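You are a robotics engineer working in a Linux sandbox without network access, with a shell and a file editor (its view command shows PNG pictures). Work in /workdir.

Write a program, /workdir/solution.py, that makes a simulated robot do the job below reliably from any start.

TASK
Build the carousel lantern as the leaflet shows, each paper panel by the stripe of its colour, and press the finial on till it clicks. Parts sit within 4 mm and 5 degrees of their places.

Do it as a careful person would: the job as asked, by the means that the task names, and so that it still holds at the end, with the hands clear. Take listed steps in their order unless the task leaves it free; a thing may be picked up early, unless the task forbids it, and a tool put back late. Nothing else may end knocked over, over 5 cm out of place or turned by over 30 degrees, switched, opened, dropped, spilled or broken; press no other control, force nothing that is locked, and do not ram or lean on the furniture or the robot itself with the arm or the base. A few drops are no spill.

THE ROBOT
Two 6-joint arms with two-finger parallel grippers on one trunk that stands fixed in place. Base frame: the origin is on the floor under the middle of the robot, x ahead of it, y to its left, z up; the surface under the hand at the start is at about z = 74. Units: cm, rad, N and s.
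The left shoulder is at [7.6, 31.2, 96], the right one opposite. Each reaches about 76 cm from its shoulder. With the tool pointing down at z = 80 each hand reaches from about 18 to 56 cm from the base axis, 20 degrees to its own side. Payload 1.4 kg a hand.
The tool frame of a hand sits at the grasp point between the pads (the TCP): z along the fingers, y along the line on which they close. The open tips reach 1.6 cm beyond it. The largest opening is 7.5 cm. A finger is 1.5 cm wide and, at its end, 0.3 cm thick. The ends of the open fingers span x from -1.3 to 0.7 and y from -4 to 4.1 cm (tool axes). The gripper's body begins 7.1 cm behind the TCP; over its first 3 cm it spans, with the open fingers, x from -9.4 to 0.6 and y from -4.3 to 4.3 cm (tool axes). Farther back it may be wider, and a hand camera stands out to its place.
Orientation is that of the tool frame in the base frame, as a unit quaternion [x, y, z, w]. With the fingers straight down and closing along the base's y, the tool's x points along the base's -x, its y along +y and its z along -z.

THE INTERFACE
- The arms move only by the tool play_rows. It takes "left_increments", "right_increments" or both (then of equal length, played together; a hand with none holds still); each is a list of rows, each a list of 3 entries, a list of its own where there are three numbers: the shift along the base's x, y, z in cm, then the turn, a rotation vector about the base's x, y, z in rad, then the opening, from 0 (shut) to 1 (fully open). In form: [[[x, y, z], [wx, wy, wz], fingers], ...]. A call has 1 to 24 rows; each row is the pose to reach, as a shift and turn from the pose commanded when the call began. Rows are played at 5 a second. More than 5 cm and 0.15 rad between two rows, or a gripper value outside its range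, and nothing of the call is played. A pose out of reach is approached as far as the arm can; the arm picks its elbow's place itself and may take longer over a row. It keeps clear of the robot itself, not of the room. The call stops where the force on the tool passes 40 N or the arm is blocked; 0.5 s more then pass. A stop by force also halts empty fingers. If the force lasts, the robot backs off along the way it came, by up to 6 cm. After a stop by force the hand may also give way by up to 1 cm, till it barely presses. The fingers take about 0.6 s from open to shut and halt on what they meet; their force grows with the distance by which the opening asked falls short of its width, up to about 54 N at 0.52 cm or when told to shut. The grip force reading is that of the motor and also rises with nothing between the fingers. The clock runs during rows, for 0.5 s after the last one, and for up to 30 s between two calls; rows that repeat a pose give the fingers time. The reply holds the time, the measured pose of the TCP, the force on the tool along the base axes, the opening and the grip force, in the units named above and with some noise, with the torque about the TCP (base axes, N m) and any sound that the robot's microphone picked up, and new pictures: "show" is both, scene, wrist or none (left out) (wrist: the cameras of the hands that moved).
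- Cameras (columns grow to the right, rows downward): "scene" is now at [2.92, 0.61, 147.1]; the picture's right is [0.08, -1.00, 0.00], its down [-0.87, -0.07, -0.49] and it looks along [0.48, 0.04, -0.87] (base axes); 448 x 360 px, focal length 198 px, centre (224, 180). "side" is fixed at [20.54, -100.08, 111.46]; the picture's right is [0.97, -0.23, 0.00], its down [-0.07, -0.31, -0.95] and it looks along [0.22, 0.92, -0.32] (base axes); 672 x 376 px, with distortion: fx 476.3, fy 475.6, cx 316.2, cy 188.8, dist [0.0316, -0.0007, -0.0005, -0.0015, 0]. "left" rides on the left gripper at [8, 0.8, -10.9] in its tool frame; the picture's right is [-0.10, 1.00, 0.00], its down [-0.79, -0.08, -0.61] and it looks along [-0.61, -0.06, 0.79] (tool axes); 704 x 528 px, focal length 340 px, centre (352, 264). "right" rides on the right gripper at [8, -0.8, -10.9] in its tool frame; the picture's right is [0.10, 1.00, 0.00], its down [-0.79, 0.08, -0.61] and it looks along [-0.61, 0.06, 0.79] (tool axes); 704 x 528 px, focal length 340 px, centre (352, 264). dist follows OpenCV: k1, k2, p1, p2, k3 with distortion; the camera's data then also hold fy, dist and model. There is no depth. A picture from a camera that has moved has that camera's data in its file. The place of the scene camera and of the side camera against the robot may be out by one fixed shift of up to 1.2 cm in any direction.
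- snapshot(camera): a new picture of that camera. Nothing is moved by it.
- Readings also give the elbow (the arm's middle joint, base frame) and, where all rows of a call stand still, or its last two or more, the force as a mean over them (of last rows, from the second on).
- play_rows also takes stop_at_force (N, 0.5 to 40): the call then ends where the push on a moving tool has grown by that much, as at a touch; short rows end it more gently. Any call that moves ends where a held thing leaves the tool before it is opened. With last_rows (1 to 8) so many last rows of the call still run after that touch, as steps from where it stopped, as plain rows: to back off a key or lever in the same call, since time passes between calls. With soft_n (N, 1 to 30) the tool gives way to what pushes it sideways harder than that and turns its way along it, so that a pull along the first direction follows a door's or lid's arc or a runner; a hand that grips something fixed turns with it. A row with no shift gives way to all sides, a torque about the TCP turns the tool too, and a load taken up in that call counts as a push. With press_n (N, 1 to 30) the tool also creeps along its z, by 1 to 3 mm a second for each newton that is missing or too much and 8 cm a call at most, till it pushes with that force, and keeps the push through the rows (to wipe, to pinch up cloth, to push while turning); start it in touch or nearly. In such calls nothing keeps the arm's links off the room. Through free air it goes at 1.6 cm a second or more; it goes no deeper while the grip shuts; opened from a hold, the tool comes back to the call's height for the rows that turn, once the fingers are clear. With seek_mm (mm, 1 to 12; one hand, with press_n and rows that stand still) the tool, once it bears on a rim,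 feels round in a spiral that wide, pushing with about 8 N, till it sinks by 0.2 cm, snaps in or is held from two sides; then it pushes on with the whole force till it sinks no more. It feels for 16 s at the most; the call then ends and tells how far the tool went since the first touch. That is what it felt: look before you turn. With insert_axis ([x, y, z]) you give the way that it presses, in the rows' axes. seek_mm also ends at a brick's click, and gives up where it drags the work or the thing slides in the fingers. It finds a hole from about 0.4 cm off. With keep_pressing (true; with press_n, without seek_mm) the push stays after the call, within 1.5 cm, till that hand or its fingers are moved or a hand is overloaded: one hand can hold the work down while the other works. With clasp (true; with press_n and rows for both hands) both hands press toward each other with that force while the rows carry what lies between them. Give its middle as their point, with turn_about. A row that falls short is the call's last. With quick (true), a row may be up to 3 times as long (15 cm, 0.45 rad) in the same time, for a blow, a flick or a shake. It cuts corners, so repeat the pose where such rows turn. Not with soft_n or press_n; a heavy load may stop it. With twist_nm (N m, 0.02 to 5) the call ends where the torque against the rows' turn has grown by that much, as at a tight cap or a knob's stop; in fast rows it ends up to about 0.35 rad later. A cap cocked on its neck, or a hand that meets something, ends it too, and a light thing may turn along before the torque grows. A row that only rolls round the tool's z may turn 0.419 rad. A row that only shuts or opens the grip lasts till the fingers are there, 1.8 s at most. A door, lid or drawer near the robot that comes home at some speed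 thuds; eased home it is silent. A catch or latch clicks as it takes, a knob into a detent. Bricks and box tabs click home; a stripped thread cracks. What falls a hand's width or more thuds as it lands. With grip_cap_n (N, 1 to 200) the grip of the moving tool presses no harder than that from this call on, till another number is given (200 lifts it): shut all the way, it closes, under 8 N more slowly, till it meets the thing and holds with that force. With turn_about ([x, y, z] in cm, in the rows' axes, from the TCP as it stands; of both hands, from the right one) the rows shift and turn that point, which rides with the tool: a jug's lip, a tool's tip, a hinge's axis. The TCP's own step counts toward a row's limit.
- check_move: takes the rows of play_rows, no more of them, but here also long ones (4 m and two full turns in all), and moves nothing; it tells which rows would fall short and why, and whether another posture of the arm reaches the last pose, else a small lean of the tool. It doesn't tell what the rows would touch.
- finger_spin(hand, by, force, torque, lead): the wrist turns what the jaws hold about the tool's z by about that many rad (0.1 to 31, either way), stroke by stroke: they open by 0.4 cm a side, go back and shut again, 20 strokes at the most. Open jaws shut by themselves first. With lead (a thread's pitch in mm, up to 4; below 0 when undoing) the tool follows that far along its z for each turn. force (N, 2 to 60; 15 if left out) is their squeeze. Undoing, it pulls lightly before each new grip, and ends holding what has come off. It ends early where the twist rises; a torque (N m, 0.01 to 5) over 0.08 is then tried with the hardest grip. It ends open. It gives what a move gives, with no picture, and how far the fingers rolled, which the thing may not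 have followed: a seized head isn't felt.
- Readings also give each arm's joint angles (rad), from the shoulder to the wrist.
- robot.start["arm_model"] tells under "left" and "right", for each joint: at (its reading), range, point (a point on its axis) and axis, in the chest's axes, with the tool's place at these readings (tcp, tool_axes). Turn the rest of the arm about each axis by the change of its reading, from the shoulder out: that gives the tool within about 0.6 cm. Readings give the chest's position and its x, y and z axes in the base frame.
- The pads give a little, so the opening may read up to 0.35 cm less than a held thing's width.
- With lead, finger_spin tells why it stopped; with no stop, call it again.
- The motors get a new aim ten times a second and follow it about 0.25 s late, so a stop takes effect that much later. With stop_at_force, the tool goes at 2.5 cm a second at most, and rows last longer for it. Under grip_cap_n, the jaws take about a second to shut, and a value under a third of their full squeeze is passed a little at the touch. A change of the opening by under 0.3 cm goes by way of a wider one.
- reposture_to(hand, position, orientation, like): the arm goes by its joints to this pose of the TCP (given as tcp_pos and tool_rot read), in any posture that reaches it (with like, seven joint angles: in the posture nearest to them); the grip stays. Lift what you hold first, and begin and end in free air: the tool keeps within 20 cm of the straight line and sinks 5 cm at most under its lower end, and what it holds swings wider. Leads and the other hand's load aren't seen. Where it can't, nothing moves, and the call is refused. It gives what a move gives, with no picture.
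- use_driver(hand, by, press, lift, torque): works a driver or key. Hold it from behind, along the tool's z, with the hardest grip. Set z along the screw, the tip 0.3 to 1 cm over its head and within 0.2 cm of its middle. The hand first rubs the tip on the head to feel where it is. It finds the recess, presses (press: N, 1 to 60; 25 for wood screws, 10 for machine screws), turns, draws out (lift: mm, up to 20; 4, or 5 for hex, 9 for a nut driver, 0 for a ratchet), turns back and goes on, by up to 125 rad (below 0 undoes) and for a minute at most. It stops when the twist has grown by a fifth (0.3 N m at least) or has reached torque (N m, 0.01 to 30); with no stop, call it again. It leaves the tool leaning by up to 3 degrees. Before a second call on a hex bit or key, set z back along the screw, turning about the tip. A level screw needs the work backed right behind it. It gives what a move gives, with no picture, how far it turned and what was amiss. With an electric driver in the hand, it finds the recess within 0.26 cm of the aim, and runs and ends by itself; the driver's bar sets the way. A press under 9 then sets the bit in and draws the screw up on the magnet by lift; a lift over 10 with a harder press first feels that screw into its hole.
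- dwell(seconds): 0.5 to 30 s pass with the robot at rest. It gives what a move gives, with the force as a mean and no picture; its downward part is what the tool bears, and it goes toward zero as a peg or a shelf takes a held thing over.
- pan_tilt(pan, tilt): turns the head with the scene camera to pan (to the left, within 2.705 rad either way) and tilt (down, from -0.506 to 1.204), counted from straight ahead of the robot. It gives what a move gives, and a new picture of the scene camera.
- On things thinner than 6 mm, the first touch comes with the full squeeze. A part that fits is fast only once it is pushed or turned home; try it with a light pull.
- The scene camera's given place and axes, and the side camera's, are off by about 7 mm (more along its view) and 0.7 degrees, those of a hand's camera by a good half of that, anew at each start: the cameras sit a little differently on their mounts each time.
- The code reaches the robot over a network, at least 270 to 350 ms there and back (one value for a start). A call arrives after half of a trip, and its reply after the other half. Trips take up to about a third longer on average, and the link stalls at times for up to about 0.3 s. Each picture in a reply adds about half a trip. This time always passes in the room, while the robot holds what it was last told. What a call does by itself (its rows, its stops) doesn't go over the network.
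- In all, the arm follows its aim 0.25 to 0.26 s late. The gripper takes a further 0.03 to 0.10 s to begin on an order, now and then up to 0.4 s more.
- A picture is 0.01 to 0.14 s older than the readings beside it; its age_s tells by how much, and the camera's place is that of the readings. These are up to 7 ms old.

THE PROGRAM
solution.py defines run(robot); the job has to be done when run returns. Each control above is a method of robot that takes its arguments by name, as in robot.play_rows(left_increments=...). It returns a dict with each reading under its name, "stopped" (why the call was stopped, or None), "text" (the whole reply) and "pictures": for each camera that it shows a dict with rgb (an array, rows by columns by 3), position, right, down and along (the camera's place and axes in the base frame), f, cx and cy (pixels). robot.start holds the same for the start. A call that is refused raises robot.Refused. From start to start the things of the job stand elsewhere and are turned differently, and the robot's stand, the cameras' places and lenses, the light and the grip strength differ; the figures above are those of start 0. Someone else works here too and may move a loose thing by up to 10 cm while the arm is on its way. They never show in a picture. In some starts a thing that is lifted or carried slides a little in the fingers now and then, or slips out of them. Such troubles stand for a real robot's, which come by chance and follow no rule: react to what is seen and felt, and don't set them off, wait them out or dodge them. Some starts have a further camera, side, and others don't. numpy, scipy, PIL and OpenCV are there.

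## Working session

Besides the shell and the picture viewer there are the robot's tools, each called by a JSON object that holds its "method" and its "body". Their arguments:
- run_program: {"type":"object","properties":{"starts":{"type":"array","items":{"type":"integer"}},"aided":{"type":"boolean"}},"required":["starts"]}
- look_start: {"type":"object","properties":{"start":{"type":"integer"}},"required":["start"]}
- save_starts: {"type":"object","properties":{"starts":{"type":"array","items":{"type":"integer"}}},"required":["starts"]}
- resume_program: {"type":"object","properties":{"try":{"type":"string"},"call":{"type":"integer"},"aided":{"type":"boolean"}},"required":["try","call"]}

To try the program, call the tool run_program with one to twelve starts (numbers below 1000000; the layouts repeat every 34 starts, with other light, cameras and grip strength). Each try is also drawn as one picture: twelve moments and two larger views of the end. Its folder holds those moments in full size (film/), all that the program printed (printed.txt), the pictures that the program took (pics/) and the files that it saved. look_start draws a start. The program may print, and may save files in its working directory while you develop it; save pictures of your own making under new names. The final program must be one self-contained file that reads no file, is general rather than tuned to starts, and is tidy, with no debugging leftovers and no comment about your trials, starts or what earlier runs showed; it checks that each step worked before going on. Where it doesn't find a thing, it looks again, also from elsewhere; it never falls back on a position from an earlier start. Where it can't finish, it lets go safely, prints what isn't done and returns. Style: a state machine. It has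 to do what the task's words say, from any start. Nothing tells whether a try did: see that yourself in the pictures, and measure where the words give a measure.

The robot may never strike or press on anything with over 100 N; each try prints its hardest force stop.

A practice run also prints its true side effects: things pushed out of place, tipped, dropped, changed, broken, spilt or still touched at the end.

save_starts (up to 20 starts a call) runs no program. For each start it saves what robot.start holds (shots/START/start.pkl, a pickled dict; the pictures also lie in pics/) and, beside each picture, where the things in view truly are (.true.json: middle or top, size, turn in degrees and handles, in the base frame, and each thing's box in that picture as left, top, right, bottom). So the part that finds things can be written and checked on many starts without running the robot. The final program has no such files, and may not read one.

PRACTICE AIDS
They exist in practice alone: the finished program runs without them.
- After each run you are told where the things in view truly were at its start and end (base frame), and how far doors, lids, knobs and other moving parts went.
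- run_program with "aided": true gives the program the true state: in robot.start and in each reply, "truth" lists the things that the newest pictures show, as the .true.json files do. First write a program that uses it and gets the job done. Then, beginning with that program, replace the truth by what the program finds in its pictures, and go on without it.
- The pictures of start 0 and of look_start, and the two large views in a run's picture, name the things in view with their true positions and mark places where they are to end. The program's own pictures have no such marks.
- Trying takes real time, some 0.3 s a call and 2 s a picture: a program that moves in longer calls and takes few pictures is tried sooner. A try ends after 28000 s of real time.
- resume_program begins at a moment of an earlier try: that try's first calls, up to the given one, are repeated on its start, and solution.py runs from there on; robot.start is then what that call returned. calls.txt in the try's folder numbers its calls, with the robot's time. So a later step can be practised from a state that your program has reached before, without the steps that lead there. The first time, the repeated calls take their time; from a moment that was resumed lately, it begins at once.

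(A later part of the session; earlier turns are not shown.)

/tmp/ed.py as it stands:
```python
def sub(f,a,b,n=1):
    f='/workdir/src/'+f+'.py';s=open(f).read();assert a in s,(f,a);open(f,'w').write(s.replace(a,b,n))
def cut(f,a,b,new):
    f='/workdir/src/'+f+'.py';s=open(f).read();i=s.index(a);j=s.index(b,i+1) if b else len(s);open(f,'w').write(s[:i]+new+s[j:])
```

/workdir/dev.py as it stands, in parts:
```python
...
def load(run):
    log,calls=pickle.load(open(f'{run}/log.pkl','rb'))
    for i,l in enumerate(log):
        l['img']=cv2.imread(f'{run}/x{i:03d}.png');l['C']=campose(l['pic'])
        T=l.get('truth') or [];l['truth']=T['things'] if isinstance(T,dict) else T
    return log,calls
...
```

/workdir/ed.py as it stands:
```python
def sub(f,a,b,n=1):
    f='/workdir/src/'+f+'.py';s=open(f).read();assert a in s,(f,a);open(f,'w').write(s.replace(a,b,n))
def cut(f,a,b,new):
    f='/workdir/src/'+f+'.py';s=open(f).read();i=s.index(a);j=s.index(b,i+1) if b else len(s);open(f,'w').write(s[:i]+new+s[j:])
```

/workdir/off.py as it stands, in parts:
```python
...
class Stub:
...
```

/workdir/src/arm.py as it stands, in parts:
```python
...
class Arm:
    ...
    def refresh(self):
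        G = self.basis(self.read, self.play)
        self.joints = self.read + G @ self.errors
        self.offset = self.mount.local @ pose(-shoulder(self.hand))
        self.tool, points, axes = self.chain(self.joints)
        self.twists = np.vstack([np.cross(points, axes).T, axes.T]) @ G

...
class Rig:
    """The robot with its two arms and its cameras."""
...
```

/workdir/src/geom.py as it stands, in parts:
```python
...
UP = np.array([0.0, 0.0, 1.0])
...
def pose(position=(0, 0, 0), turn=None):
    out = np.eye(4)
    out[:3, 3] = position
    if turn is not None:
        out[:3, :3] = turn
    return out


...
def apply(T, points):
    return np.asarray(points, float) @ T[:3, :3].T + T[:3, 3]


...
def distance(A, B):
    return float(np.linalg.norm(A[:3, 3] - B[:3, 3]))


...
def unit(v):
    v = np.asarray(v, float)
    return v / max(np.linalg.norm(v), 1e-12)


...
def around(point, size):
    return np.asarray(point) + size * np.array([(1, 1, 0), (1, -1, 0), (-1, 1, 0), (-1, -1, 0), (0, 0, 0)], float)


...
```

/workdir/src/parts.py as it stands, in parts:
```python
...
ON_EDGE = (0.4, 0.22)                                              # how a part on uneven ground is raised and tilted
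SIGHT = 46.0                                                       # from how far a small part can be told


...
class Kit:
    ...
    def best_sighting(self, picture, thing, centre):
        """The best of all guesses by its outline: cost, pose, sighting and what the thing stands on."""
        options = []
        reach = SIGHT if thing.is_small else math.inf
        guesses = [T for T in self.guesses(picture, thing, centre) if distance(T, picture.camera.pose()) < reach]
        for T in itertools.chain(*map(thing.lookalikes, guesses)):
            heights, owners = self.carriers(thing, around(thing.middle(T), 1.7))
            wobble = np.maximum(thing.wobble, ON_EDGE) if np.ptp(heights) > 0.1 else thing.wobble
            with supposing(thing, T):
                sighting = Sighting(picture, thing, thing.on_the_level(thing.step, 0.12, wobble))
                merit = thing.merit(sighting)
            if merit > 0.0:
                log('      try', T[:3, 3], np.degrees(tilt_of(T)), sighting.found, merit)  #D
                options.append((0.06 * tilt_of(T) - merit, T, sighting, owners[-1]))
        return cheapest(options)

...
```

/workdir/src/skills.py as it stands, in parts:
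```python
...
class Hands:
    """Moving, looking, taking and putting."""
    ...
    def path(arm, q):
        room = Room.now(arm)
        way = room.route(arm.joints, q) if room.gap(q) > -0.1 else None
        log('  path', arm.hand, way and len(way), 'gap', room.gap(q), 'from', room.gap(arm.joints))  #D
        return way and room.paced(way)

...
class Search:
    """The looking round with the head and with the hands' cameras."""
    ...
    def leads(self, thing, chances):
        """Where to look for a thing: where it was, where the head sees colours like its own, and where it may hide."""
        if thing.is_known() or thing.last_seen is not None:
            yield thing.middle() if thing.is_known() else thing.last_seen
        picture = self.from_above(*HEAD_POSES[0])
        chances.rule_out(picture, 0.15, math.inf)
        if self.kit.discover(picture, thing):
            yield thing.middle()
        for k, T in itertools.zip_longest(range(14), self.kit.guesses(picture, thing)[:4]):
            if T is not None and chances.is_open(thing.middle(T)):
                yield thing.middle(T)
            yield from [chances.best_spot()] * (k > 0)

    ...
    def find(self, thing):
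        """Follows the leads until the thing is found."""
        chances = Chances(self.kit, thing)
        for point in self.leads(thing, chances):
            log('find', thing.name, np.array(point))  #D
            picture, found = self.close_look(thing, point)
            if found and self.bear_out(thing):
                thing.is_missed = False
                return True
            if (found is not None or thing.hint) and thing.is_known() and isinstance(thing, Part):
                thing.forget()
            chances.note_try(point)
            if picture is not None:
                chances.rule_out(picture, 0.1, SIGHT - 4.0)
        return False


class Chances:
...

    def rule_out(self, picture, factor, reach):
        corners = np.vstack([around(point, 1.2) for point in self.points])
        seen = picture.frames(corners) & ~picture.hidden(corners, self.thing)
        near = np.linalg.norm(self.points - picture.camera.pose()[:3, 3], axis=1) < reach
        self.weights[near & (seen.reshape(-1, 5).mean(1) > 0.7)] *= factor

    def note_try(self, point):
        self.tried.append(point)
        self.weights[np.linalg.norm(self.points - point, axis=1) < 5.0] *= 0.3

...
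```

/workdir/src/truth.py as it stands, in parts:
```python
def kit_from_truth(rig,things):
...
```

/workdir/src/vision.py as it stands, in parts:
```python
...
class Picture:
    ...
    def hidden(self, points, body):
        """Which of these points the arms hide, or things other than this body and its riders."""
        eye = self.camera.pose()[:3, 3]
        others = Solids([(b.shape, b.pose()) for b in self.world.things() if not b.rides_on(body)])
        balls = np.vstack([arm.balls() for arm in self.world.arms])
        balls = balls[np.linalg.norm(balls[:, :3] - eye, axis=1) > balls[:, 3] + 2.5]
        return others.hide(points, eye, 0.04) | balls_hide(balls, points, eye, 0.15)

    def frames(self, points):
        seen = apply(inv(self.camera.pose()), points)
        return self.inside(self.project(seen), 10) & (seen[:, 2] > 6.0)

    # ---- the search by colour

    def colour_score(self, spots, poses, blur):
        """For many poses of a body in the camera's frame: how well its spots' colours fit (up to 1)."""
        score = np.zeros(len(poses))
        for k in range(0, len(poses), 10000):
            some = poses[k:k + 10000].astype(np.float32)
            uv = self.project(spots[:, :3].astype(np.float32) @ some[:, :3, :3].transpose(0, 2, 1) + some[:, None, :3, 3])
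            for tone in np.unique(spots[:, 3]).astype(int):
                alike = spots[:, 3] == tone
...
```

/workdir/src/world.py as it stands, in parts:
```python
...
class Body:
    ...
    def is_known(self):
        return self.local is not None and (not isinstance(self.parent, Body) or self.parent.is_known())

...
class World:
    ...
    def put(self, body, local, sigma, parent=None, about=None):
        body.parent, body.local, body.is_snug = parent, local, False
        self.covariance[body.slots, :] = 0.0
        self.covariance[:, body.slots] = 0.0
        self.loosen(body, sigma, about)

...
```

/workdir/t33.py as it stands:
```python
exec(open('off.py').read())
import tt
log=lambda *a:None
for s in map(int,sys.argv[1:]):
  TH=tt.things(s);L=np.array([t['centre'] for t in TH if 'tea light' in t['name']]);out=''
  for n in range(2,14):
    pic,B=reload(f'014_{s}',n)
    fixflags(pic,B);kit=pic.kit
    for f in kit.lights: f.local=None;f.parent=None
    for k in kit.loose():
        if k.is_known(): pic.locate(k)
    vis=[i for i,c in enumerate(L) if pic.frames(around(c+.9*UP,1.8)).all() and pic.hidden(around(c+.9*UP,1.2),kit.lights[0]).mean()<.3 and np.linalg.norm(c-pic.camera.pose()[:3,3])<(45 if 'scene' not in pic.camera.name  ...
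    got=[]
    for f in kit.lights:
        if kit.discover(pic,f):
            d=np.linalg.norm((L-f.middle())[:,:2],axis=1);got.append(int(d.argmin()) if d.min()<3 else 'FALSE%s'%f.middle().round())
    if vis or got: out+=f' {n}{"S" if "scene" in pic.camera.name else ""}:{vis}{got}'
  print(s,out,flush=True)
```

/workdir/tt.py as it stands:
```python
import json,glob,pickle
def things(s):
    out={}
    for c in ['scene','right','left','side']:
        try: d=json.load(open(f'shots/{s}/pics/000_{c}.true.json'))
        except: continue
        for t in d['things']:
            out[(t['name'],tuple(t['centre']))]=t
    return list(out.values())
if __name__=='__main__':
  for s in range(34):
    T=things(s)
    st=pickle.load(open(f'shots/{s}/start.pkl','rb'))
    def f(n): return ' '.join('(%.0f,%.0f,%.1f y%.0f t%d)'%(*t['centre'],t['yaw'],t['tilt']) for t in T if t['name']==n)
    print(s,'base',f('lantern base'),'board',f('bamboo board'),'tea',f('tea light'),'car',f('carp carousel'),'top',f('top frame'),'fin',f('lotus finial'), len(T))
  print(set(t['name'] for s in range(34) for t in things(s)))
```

View /workdir/v/a.png

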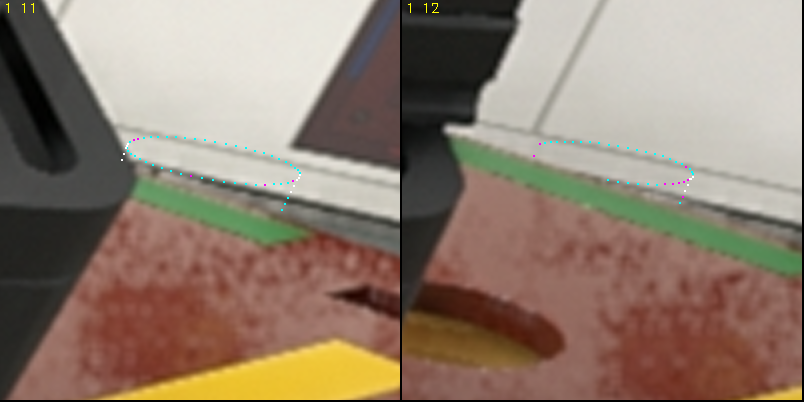

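```bash
cd /workdir; export OMP_NUM_THREADS=1 OPENBLAS_NUM_THREADS=1; cat > /tmp/e8.py <<'EOF'
exec(open('/workdir/ed.py').read())
sub('vision','''    # ---- the search by colour
''','''    def overlooks(self, points):
        """Which of these points are near enough, and seen steeply enough, to tell a small part there."""
        rays = self.camera.pose()[:3, 3] - points
        length = np.linalg.norm(rays, axis=-1)
        return (length < 46.0) & (rays[..., 2] > 0.42 * length)

    # ---- the search by colour
''')
sub('parts','''SIGHT = 46.0                                                       # from how far a small part can be told
''','')
sub('parts','''        reach = SIGHT if thing.is_small else math.inf
        guesses = [T for T in self.guesses(picture, thing, centre) if distance(T, picture.camera.pose()) < reach]
''','''        guesses = [T for T in self.guesses(picture, thing, centre) if picture.overlooks(T[:3, 3]) or not thing.is_small]
''')
sub('skills','chances.rule_out(picture, 0.1, SIGHT - 4.0)','chances.rule_out(picture, 0.1 ** picture.overlooks(chances.points))')
sub('skills','chances.rule_out(picture, 0.15, math.inf)','chances.rule_out(picture, 0.15)')
cut('skills','    def rule_out(self','    def note_try','''    def rule_out(self, picture, factors):
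        corners = np.vstack([around(point, 1.2) for point in self.points])
        seen = picture.frames(corners) & ~picture.hidden(corners, self.thing)
        self.weights *= np.where(seen.reshape(-1, 5).mean(1) > 0.7, factors, 1.0)

''')
EOF
python /tmp/e8.py;(python t33.py 0 1 2 3 4 18 > /tmp/a.txt 2>&1 &  python t33.py 5 7 10 12 14 23 > /tmp/b.txt 2>&1; wait); cat /tmp/a.txt /tmp/b.txt | grep -c FALSE;  cat /tmp/a.txt /tmp/b.txt | head -4
cat > t35.py <<'EOF'
# simulated search for each light, with ideal sight
exec(open('off.py').read())
import tt
log=lambda *a:None
class P(Picture):
    def __init__(s,world,cam,f,size):
        s.world,s.camera,s.focal,s.size=world,cam,f,np.array(size);s.centre=s.size/2
for s in map(int,sys.argv[1:]):
    st=pickle.load(open(f'shots/{s}/start.pkl','rb'));out=[]
    for i in (0,1):
        rig=Rig(Stub(st));kit=kit_from_truth(rig,tt.things(s));H=Hands(kit);S=Search(H);L=kit.lights[i]
        if not L.is_known(): out.append('unlisted');continue
        T0=L.pose();L.parent=L.local=None;views=[0,0]
        def jump(arm,q): arm.read=arm.read+q-arm.joints;arm.refresh()
        H.follow=lambda arm,path,rest=1:jump(arm,path[-1]);H.spread=lambda *a:None
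        def look(arm): views[0]+=1;return P(rig.world,arm.camera,340.,(704,528))
        def above():
            rig.world.put(rig.head,pose((2.92,.6,147.1),np.array([[0,-1,0],[-.87,0,-.49],[.49,0,-.87]]).T),np.zeros(6));return P(rig.world,rig.head,198.,(448,360))
        rig.look=look;rig.look_from_above=above;rig.call=lambda *a,**k:None
        top=around(apply(T0,1.8*UP),1.2)
        def vis(pic): return pic.frames(top).all() and pic.hidden(top,L).mean()<.3
        def guesses(pic,t,c=None): return [T0] if vis(pic) else []
        def spot(pic,t):
            if t is not L: return t.is_known()
            if vis(pic) and pic.overlooks(T0[:3,3]):
                ray=unit(T0[:3,3]-pic.camera.pose()[:3,3])
                if not L.is_known(): rig.world.put(L,T0,np.zeros(6));L.hint=(0,ray);views[1]=views[0]
                elif L.hint and ray@L.hint[1]<.9: L.hint=None
                return True
            return None if L.is_known() else False
        kit.guesses=guesses;kit.spot=spot;kit.discover=lambda *a:False;L.is_sure=lambda:L.hint is None
        t=time.time();r=S.find(L);out.append('%s %s first %d all %d %.0fs'%(T0[:2,3].round(),r,views[1],views[0],time.time()-t))
    print(s,out,flush=True)
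EOF
(python t35.py 0 3 6 11 13 14 17 19 > /tmp/a.txt 2>&1 &  python t35.py 21 22 24 26 27 29 33 8 > /tmp/b.txt 2>&1; wait); cat /tmp/a.txt /tmp/b.txt
```

```text
1
0  8:[1][1] 9S:[1][]
1  2:[][1] 3:[1][1] 4:[0][0] 6:[0][1] 7:[0][0] 8:[][0] 9:[1][1] 10:[1][1] 11:[1][] 12:[1][] 13:[1][]
2  5:[0][0] 7:[0][0] 8:[0][0] 9:[1][1] 10:[1][1] 11:[1][1] 12:[1][1] 13:[1][]
3  3:[][1] 4:[1][1] 6:[1][1] 7:[0][0] 9:[][0] 10:[0][0] 11:[0][0] 12:[0, 1][0] 13:[0, 1][]
0 ['[55. 20.] True first 2 all 3 5s', '[24. 23.] True first 1 all 3 3s']
3 ['[26. 21.] True first 1 all 2 3s', '[54.  8.] True first 1 all 2 8s']
6 ['[32. 22.] True first 1 all 2 2s', '[72. 18.] True first 12 all 13 19s']
11 ['[29. 16.] True first 1 all 2 3s', '[57. 20.] True first 3 all 4 15s']
13 ['[47. 19.] True first 1 all 3 2s', '[66.  4.] True first 13 all 14 14s']
14 ['[60. 37.] False first 0 all 13 12s', '[34.  6.] True first 1 all 2 2s']
17 ['[ 56. -15.] True first 1 all 2 2s', '[30. 13.] True first 1 all 2 4s']
19 ['[33. 17.] True first 1 all 2 2s', '[64. 15.] True first 1 all 2 4s']
21 ['[20. 31.] True first 10 all 11 11s', '[60. 42.] True first 9 all 10 10s']
22 ['[30. 19.] True first 1 all 2 2s', '[74. 38.] False first 1 all 18 20s']
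24 ['[70. 20.] False first 0 all 13 19s', '[46. 37.] True first 1 all 3 7s']
26 ['[36. 13.] True first 1 all 2 1s', '[71. 28.] True first 1 all 2 2s']
27 ['[32. 40.] True first 1 all 2 5s', '[60. 16.] True first 1 all 2 8s']
29 ['[62. 15.] True first 1 all 4 25s', '[39.  2.] True first 1 all 2 9s']
33 ['[66. 24.] True first 1 all 3 4s', '[28. 16.] True first 1 all 2 1s']
8 ['[44. 43.] True first 1 all 2 4s', '[34. -3.] True first 1 all 2 1s']
```

```bash
cd /workdir; ls; wc -l src/*.py; cat src/skills.py
```

```text
__pycache__
an10.py
an11.py
an5.pkl
an5.py
an6.py
an7.py
an8.py
an9.py
arm1.pkl
ba.py
cams9.pkl
cams9b.pkl
chk.py
dev.py
dry.py
e1.py
e2.py
e3.py
ed.py
fitarm.py
fitarm2.py
fitarm3.py
fitbase.py
gridv.py
kin0.py
log.txt
mk.sh
mos.py
off.py
off2.py
offold.py
old
ortho.py
pics
plot.py
reach1.py
res.py
runs
s19.sh
shots
solution.py
src
st.py
start0
t1.py
t10.py
t11.py
t12.py
t13.py
t14.py
t15.py
t16.py
t17.py
t18.py
t19.py
t2.py
t20.py
t21.py
t22.py
t23.py
t24.py
t25.py
t26.py
t27.py
t28.py
t29.py
t3.py
t30.py
t31.py
t32.py
t33.py
t34.py
t35.py
t4.py
t5.py
t6.py
t7.py
t8.py
t9.py
tri0.py
tt.py
v
viz.py
   365 src/arm.py
   200 src/choice.py
    37 src/debug.py
    17 src/ex1.py
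    29 src/ex10.py
    31 src/ex2.py
    22 src/ex3.py
    15 src/ex4.py
    18 src/ex5.py
    67 src/ex6.py
    76 src/ex7.py
    38 src/ex8.py
   103 src/ex9.py
    49 src/explore_lib.py
   135 src/geom.py
   277 src/job.py
    92 src/kin.py
   466 src/parts.py
   186 src/plan.py
   335 src/shapes.py
   494 src/skills.py
    19 src/truth.py
   349 src/vision.py
   149 src/world.py
  3569 total


# ---------------------------------------------------------------- what the hands can do

ON_PART = np.array([0.2, 0.1, 0.15, 0.03, 0.05, 0.04])      # how well the open fingers are set, in the tool's axes
SQUEEZE = (0.06, 0.12, 0.06, 0.02, 0.02, 0.02)              # how a part shifts when the fingers shut on it
SETTLING = (0.08, 0.08, 0.15, 0.015, 0.015, 0.015)          # how a part shifts when it is let go
CLEAR = 0.6             # the height over a rim at which a part is lined up
GLANCE = 9.0            # this far from its goal a hand looks whether all is still as it was
MOVED = 0.8             # a thing that is off by more has been moved
LEAN, LEAN_BACK = 0.1, 0.26


class Trouble(Exception):
    """A step did not work out."""


class Changed(Trouble):
    """Things are not as they were when the step was planned."""


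class Hands:
    """Moving, looking, taking and putting."""

    def __init__(self, kit):
        self.kit, self.rig, self.world = kit, kit.rig, kit.world

    # ---- moving

    @staticmethod
    def path(arm, q):
        room = Room.now(arm)
        way = room.route(arm.joints, q) if room.gap(q) > -0.1 else None
        log('  path', arm.hand, way and len(way), 'gap', room.gap(q), 'from', room.gap(arm.joints))  #D
        return way and room.paced(way)

    def follow(self, arm, path, rest=1):
        if not arm.follow(path, rest):
            raise Trouble("the %s arm was stopped on its way" % arm.hand)
        self.check_grip(arm)

    def go(self, arm, q, is_wary=False):
        """Takes the arm to a posture by a free way; the other arm makes room if it has to."""
        path = self.path(arm, q)
        if path is None and self.rig.other(arm).held is None:
            self.rest(self.rig.other(arm))
            path = self.path(arm, q)
        if path is None:
            raise Trouble("the %s arm finds no way" % arm.hand)
        goal = arm.tool_at(q)
        far = max([0] + [k + 1 for k, point in enumerate(path) if distance(arm.tool_at(point), goal) > GLANCE])
        if is_wary and far > 2:
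            self.follow(arm, path[:far])
            self.keep_watch(arm, *self.kit.loose_near(goal[:3, 3]))
            path = path[far:]
        self.follow(arm, path, 2)

    def rest(self, arm, aside=False):
        """Takes an arm up and out of the way: beside the trunk, or even out of the head's sight."""
        side = SIDE[arm.hand]
        tool = pose((13, 53 * side, 101), down(1.2 * side, 0.2)) if aside else pose((24, 38 * side, 108), down(0.0, 0.5))
        path = self.path(arm, arm.joints_for(tool)) if distance(tool, arm.tool) > 2.0 else None
        if path is not None:
            self.follow(arm, path)

    def make_room(self, arm, *tools):
        """Sends the other arm away if it is near any of these poses."""
        partner = self.rig.other(arm)
        joints = [q for q in map(arm.joints_for, tools) if q is not None]
        if partner.held is None and any(balls_gap(arm.balls(q), partner.balls()) < 3.0 for q in joints):
            self.rest(partner)

    @staticmethod
    def withdraw(arm, opening=None):
        arm.glide([Room(arm, opening).way_out(arm.tool)], 0.9)

    def spread(self, arm, width):
        """Sets the opening of an empty hand, where there is room for that."""
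        if abs(width - arm.grip) > 0.3:
            if width > arm.grip and Room(arm, width).gap(arm.joints) < 0.4:
                self.withdraw(arm, width)
            arm.fingers(width)

    def carry(self, arm, poses, step, free=False):
        """Takes the held part along straight lines through these poses."""
        if not arm.glide([T @ inv(arm.held.local) for T in poses], step, free):
            raise Trouble("the %s cannot be moved on" % arm.held.name)
        self.check_grip(arm)

    # ---- looking

    def look(self, arm, *things):
        """Measures things with the arm's camera; tells for each whether it is there, or None if it is out of sight."""
        picture = self.rig.look(arm)
        return {thing: self.kit.spot(picture, thing) for thing in things}

    def keep_watch(self, arm, *things):
        """The same, while a plan relies on the loose things staying where they are."""
        before = {thing: thing.pose() for thing in things if thing in self.kit.loose()}
        found = self.look(arm, *things)
        for thing, T in before.items():
            if np.abs(thing.all_balls(thing.pose()) - thing.all_balls(T)).max() > MOVED:
                raise Changed("the %s has moved" % thing.name)
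        return found

    def watch(self, arm, goal, variety):
        """Sets the free hand's camera to see, from the side, how the held part goes into its place."""
        part, watcher = arm.held, self.rig.other(arm)
        tools = [shifted(goal, height * UP) @ inv(part.local) for height in (0.0, part.entry + HOVER)]
        joints = [q for q in map(arm.joints_for, tools + [backed_off(tools[0], 7.0)]) if q is not None]
        busy = np.vstack([arm.balls(q) for q in joints + [arm.joints]]) + [0, 0, 0, 1.2]
        tips = apply(goal, part.tips) + part.entry * UP
        sight = tips.mean(0) - (tools[1] @ arm.camera.local)[:3, 3]
        bearing, whim = math.atan2(sight[1], sight[0]), RANDOM.uniform(0.0, 2 * math.pi)

        def wish(azimuth, slant):
            return (4 * math.cos(azimuth - bearing) ** 2 + ((slant - 60 * DEGREE) / 0.3) ** 2
                    + variety * (1 + math.cos(3 * azimuth + whim)))

        self.spread(watcher, OPEN)
        points = np.vstack([around(tip + height * UP, 0.8) for tip in tips for height in (0.2, 2.0)])
        q = best_view(watcher, points, 18.0 + np.linalg.norm(tips[0] - tips.mean(0)), wish, [part], busy)
        path = None if q is None else self.path(watcher, q)
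        if path is None:
            log('NO WATCH')  #D
            self.make_room(arm, *tools)
            return []
        self.follow(watcher, path, 2)
        return [watcher]

    # ---- taking

    def check_grip(self, arm):
        part = arm.held
        if part is not None and arm.opening < 0.5 * part.width:
            arm.held = None
            part.forget()
            raise Trouble("the %s has slipped out of the fingers" % part.name)

    def reach_round(self, arm, part, hold):
        """Sets the open fingers round a part that stands, lies or is held by the other hand."""
        opening, planned = part.width + part.spare, part.pose() @ hold
        things = [part.parent, part] if isinstance(part.parent, Body) else [part]
        is_passed = isinstance(part.parent, Arm)
        before = Room(arm, opening, partner=None if is_passed else NOBODY).way_out(planned)
        self.make_room(arm, planned, before)
        self.spread(arm, opening)
        self.go(arm, arm.joints_for(before), not is_passed)
        found = self.look(arm, *things)
        if not any(found.values()) or (found[part] is False and not part.is_stowed):
            things[-1 if not part.is_stowed else 0].is_missed = not is_passed
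            raise Trouble("the %s is not seen where it was" % part.name)
        tool = part.pose() @ hold
        if distance(tool, planned) > 1.5 or angle(tool, planned) > 0.15:
            raise Changed("the %s has moved" % part.name)
        if not arm.glide([backed_off(tool, distance(before, planned) - 1.0), tool], 0.8):
            raise Trouble("the hand does not get to the " + part.name)
        self.keep_watch(arm, *things)
        arm.settle(HERE, part.pose() @ hold, ON_PART, tries=4)
        log('set', show(inv(part.pose() @ hold) @ arm.tool))  #D
        if not arm.is_at(HERE, part.pose() @ hold, 3.2 * ON_PART):
            raise Trouble("the fingers do not get round the " + part.name)

    def grip(self, arm, part, hold):
        part.bad_holds.append(part.pose() @ hold)
        try:
            self.reach_round(arm, part, hold)
        except Changed:
            part.bad_holds.pop()
            raise
        arm.fingers(0.0, part.force)
        log('grip', part.name, arm.opening, arm.reply[arm.hand + '_grasp_force'])  #D
        if not max(0.5 * part.width, part.width - 0.45) < arm.opening < part.width + 0.3:
            raise Trouble("the fingers have missed the " + part.name)
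        part.bad_holds.pop()

    def take(self, arm, part, hold):
        """Grips a part and lifts it free, or takes it over from the other hand."""
        self.grip(arm, part, hold)
        giver, lift = self.rig.other(arm), part.rise()
        is_passed = giver.held is part
        if is_passed:
            giver.fingers(part.width + part.spare)
            giver.held = None
        else:
            part.home = part.pose()
        self.world.attach(part, arm)
        arm.held, part.is_stowed = part, False
        self.world.loosen(part, SQUEEZE, arm.tool)
        self.look(arm, part)
        if is_passed:
            self.withdraw(giver)
        else:
            self.carry(arm, [shifted(part.pose(), lift * UP)], 0.5)
        self.world.loosen(part, SLIDE, arm.tool)
        self.world.loosen(part, SQUEEZE, arm.tool)
        part.come_square(arm)
        self.look(arm, part)
        log('held', show(inv(hold) @ inv(part.local)))  #D

    def pass_on(self, giver, new_hold, meeting):
        part = giver.held
        self.make_room(giver, meeting @ inv(part.local))
        self.go(giver, giver.joints_for(meeting @ inv(part.local)))
        self.look(giver, part)
        self.take(self.rig.other(giver), part, new_hold)

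    def drag(self, carrier, goal):
        """Slides the rack or the base over the table, by something that sits in it."""
        cost, *way = best_handle(carrier, goal)
        if cost == math.inf:
            raise Trouble("there is nothing to slide the %s by" % carrier.name)
        arm, handle, hold = way
        self.make_room(arm, goal @ handle.local @ hold)
        self.grip(arm, handle, hold)
        hold, lead = inv(carrier.pose()) @ arm.tool, np.zeros(3)
        for _ in range(3):
            start = carrier.pose()
            has_gone = arm.glide([shifted(goal @ hold, lead)], 0.4, free=False)
            turn = rot_z(yaw_of(arm.tool @ inv(hold)))
            carrier.local = pose([*(arm.tool[:3, 3] - turn @ hold[:3, 3])[:2], start[2, 3]], turn)
            self.world.covariance[carrier.slots, carrier.slots] += carrier.on_the_level(0.4, 0.04, carrier.wobble)
            self.look(arm, carrier)
            carrier.slid = carrier.pose() @ inv(start) @ carrier.slid
            lead += goal[:3, 3] - carrier.pose()[:3, 3]
            log('dragged', carrier.name, show(inv(goal) @ carrier.pose()), np.array(arm.reply[arm.hand + '_contact_force']))  #D
            if not has_gone or distance(carrier.pose(), goal) < 0.6 or np.linalg.norm(lead) > 3.0:
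                break
        arm.relax()
        arm.fingers(handle.width + handle.spare)
        self.withdraw(arm)
        self.world.covariance[carrier.slots, carrier.slots] += carrier.on_the_level(0.2, 0.02, carrier.wobble)
        if not self.look(arm, carrier)[carrier]:
            carrier.is_missed = True

    # ---- putting

    def measure(self, arms, goal):
        """Looks at the held part and its place; gives the place as it is now known."""
        part = arms[0].held
        for arm in arms:
            self.keep_watch(arm, *part.bearers(), part)
        self.check_grip(arms[0])
        return part.nearest_place(goal)

    def bring(self, arm, goal, variety):
        """Brings the held part over its place; gives the arms that see it, and the place."""
        part, hold = arm.held, inv(arm.held.local)
        tools = [shifted(goal, height * UP) @ hold for height in (part.entry + HOVER, 0.0)]
        self.make_room(arm, *tools)
        self.go(arm, arm.joints_for(tools[0]), True)
        self.world.loosen(part, SLIDE, arm.tool)
        goal = self.measure([arm], goal)
        if distance(hold, inv(part.local)) > 0.6 or angle(hold, inv(part.local)) > 0.08:
            raise Changed("the %s has slid in the fingers" % part.name)
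        arms = [arm] + self.watch(arm, goal, variety)
        return arms, self.measure(arms, goal)

    def line_up(self, arms, goal, lead):
        """Sets the part's mouth on the arc that leads down to the rim of its place."""
        arm, part = arms[0], arms[0].held
        above = pose(part.entry * UP) @ lead
        self.carry(arm, [shifted(goal @ above, -CLEAR * arm.fall(part.local @ part.mouth))], 0.5, True)
        for _ in range(3):
            goal = self.measure(arms, goal)
            target = part.local @ part.mouth, goal @ above @ part.mouth, part.aim, CLEAR
            log('  lined', 10 * (arm.miss(*target)[0] * part.aim)[:3], np.degrees((arm.miss(*target)[0] * part.aim)[3:]))  #D
            if arm.is_at(*target):
                break
            arm.settle(*target)
        return goal

    def lower_in(self, arms, goal, way, offset):
        """Lowers the part on to its place's rim, straight or with a small search."""
        arm, part = arms[0], arms[0].held
        goal = self.line_up(arms, goal, pose(offset))
        point, across = part.local @ part.mouth, goal[:3, 0]
        touch = arm.fall(point) * ((part.pose() @ part.mouth)[2, 3] - (goal @ part.mouth)[2, 3] - part.entry + 0.3)
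        if way == "stir":
            spiral = [(0.1 + 0.02 * k) * rot_z(2.4 * k) @ across - 0.03 * k * UP for k in range(10)]
            arm.feel(point, [touch, touch, *(touch + spiral), touch - 0.3 * UP], 0.6)
        elif way == "rock":
            swings = [0.25 * (-1) ** k * across - 0.1 * (k + 1) * UP for k in range(3)]
            arm.feel(point, [touch, touch, *(touch + swings), touch - 0.3 * UP], 0.25)
        else:
            arm.feel(point, [touch + 0.2 * arm.fall(point)])
        return self.measure(arms, goal)

    def lean_in(self, arms, goal):
        """Dips one corner of a square tenon into its hole, then draws it into the hole's corner."""
        arm, part = arms[0], arms[0].held
        toward = unit(np.sign(goal[:3, :3].T @ (shoulder(arm.hand) - goal[:3, 3])) * [1.0, 1.0, 0.0])
        corner = part.mouth @ pose(0.85 * toward)

        def leaning(lean, back):
            return pose(-back * toward) @ corner @ pose(turn=rot(lean * np.cross(UP, toward))) @ inv(corner)

        goal = self.line_up(arms, goal, leaning(LEAN, LEAN_BACK))
        steps = ((0.4, LEAN, LEAN_BACK), (0.45, LEAN, -0.2), (0.7, 0.6 * LEAN, -0.1))
        self.carry(arm, [goal @ pose((part.entry - depth) * UP) @ leaning(*how) for depth, *how in steps], 0.15)
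        return self.measure(arms, goal)

    def can_lean(self, arm, goal):
        """Whether the arm has room to lean the held part a little toward itself."""
        part = arm.held
        axis = np.cross(UP, unit((shoulder(arm.hand) - goal[:3, 3]) * [1.0, 1.0, 0.0]))
        tool = pose(goal[:3, 3] + part.entry * UP, rot(LEAN * axis) @ goal[:3, :3]) @ inv(part.local)
        return effort(Room(arm), tool, shifted(tool, -UP), shifted(tool, UP)) < math.inf

    def lift_out(self, arm, goal, clearance):
        """Lifts the held part straight up until its tips are this far over the rim."""
        part = arm.held
        lowest = (apply(part.pose(), part.tips) - apply(goal, part.tips))[:, 2].min()
        if lowest < part.entry + clearance - 0.3:
            self.carry(arm, [shifted(part.pose(), (part.entry + clearance - lowest) * UP)], 0.4)

    def let_go(self, arm, parent):
        part = arm.held
        arm.relax()
        arm.fingers(part.width + part.spare / 2)
        self.world.attach(part, parent)
        arm.held = None
        self.world.loosen(part, SETTLING)
        self.withdraw(arm)

    def set_down(self, arm):
        """Lays the held part on a free spot of the table or, failing that, back where it was taken."""
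        part, hold = arm.held, inv(arm.held.local)
        others, points = self.kit.beside(part), self.kit.grid(6.0)
        points = points[np.argsort(np.linalg.norm(points - arm.tool[:3, 3], axis=1))[:40]]
        spots = [T for T in self.kit.resting_poses(part, part.rests[-1][::4], points)
                 if others.gap(moved_balls(shifted(T, UP), part.balls)) > 0.7]
        cost, *goal = Placing(part, spots).direct(arm, hold)
        goal = goal[0] if cost < math.inf else part.home
        above = shifted(goal, (part.lift + 1.0) * UP)
        self.make_room(arm, goal @ hold, above @ hold)
        self.go(arm, arm.joints_for(above @ hold), True)
        arm.settle(part.local, above, ON_PART)
        arm.glide([goal @ hold], 0.4, free=False)
        self.let_go(arm, None)
        part.is_missed = True

    def come_clear(self, arm):
        """Gets a hand out of whatever it was doing."""
        part = arm.held
        if part is not None:
            self.check_grip(arm)
            for goal in part.places():
                if np.hypot(*(part.pose() - goal)[:2, 3]) < 3.0 and tilt_of(part.pose()) < 0.4:
                    self.lift_out(arm, goal, HOVER)
        elif arm.grip == 0.0:
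            arm.relax()
            arm.fingers(arm.opening + 2.0)
            self.withdraw(arm)
        elif Room(arm).gap(arm.joints) < SAFE - 0.3:
            self.withdraw(arm)


# ---------------------------------------------------------------- looking for things

HEAD_POSES = ((0.0, 1.05), (0.4, 0.95), (-0.4, 0.95))
BASE_VIEWS = ((34, -45, 40), (27, -85, 45), (27, -10, 35))      # distance, azimuth of the left camera, slant


class Search:
    """The looking round with the head and with the hands' cameras."""

    def __init__(self, hands):
        self.hands, self.kit, self.rig = hands, hands.kit, hands.rig

    def from_above(self, pan, tilt):
        for arm in self.rig.arms:
            self.hands.rest(arm, aside=True)
        self.rig.call("pan_tilt", pan=pan, tilt=tilt)
        return self.rig.look_from_above()

    def view(self, arm, points, reach, wish, thing):
        """Takes a picture of some points from well above the table, and measures the thing and all that is loose."""
        self.hands.spread(arm, OPEN)
        q = best_view(arm, points, reach, wish, [thing], lowest=TABLE_Z + 10)
        path = None if q is None else self.hands.path(arm, q)
        if path is None:
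            return None, None
        self.hands.follow(arm, path, 2)
        picture = self.rig.look(arm)
        loose = self.kit.loose()
        found = {other: self.kit.spot(picture, other) for other in loose + [thing] * (thing not in loose)}
        return picture, found[thing]

    def close_look(self, thing, point, azimuth=None, slant=40 * DEGREE):
        """The same, by whichever hand is nearer."""
        size = min(9.0, max(3.0, float(np.abs(thing.balls[:, :2]).max())))
        for arm in sorted(self.rig.arms, key=lambda arm: -SIDE[arm.hand] * point[1]):
            if arm.held is None:
                self.hands.make_room(arm, pose(point + 12 * UP, down(0.0, 0.5)))
                picture, found = self.view(arm, around(point, size), 19.0 + 1.4 * size, liking(azimuth, slant), thing)
                if picture is not None:
                    return picture, found
        return None, None

    def overview(self):
        """Finds the big things with the head; true once the base and the rack are known."""
        kit = self.kit
        for pan, tilt in HEAD_POSES:
            picture = self.from_above(pan, tilt)
            for thing in (kit.base, kit.rack, kit.leaflet, kit.table, kit.tray, kit.frame):
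                if not thing.is_known():
                    kit.discover(picture, thing)
            if all(thing.is_known() for thing in (kit.base, kit.rack, kit.table)):
                break
        return all(thing.is_known() or self.find(thing) for thing in (kit.base, kit.rack))

    def calibrate(self):
        """Each hand sees the base from three sides, which tells how far off its arm and its camera are."""
        base = self.kit.base
        for arm in self.rig.arms:
            for reach, azimuth, slant in BASE_VIEWS:
                wish = liking(azimuth * SIDE[arm.hand] * DEGREE, slant * DEGREE)
                self.view(arm, around(base.pose()[:3, 3], 8.0), reach, wish, base)
            self.hands.rest(arm)

    def read_rack(self):
        """Measures the rack and tells the panels in it apart."""
        rack = self.kit.rack
        for azimuth in (-0.3, 0.4, -0.9):
            picture, found = self.close_look(rack, rack.pose()[:3, 3] + 3 * UP, azimuth)
            if found:
                self.kit.sort_panels(picture)
                return True
        return False

    def leads(self, thing, chances):
        """Where to look for a thing: where it was, where the head sees colours like its own, and where it may hide."""
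        if thing.is_known() or thing.last_seen is not None:
            yield thing.middle() if thing.is_known() else thing.last_seen
        picture = self.from_above(*HEAD_POSES[0])
        chances.rule_out(picture, 0.15)
        if self.kit.discover(picture, thing):
            yield thing.middle()
        for k, T in itertools.zip_longest(range(14), self.kit.guesses(picture, thing)[:4]):
            if T is not None and chances.is_open(thing.middle(T)):
                yield thing.middle(T)
            yield from [chances.best_spot()] * (k > 0)

    def bear_out(self, thing):
        """Views a thing from other sides until its pose is sure; false if it is not borne out."""
        for slant in (25, 55, 35, 60):
            if not thing.is_sure():
                azimuth = RANDOM.uniform(-1.0, 1.0) if thing.hint is None else math.atan2(*thing.hint[1][1::-1])
                azimuth -= math.copysign(1.1, azimuth)
                if self.close_look(thing, thing.middle(), azimuth, slant * DEGREE)[1] is False:
                    return False
        return thing.hint is None

    def find(self, thing):
        """Follows the leads until the thing is found."""
        chances = Chances(self.kit, thing)
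        for point in self.leads(thing, chances):
            log('find', thing.name, np.array(point))  #D
            picture, found = self.close_look(thing, point)
            if found and self.bear_out(thing):
                thing.is_missed = False
                return True
            if (found is not None or thing.hint) and thing.is_known() and isinstance(thing, Part):
                thing.forget()
            chances.note_try(point)
            if picture is not None:
                chances.rule_out(picture, 0.1 ** picture.overlooks(chances.points))
        return False


class Chances:
    """How likely a thing that is not found is to be at each free spot of the table."""

    def __init__(self, kit, thing):
        self.thing, self.points = thing, kit.free_spots(thing, 3.0)
        middle, radius = ((42.0, 0.0), (22.0, 45.0)) if thing.last_seen is None else (thing.last_seen[:2], 14.0)
        self.weights = 1.0 / (1.0 + np.square((self.points[:, :2] - middle) / radius).sum(1) ** 3)
        self.tried = []

    def rule_out(self, picture, factors):
        corners = np.vstack([around(point, 1.2) for point in self.points])
        seen = picture.frames(corners) & ~picture.hidden(corners, self.thing)
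        self.weights *= np.where(seen.reshape(-1, 5).mean(1) > 0.7, factors, 1.0)

    def note_try(self, point):
        self.tried.append(point)
        self.weights[np.linalg.norm(self.points - point, axis=1) < 5.0] *= 0.3

    def is_open(self, point):
        return all(np.linalg.norm(point - other) > 4.0 for other in self.tried)

    def best_spot(self):
        return self.points[(self.weights ** 0.5 * (np.exp(-np.square(cdist(self.points, self.points) / 9.0)) @ self.weights)).argmax()]
```

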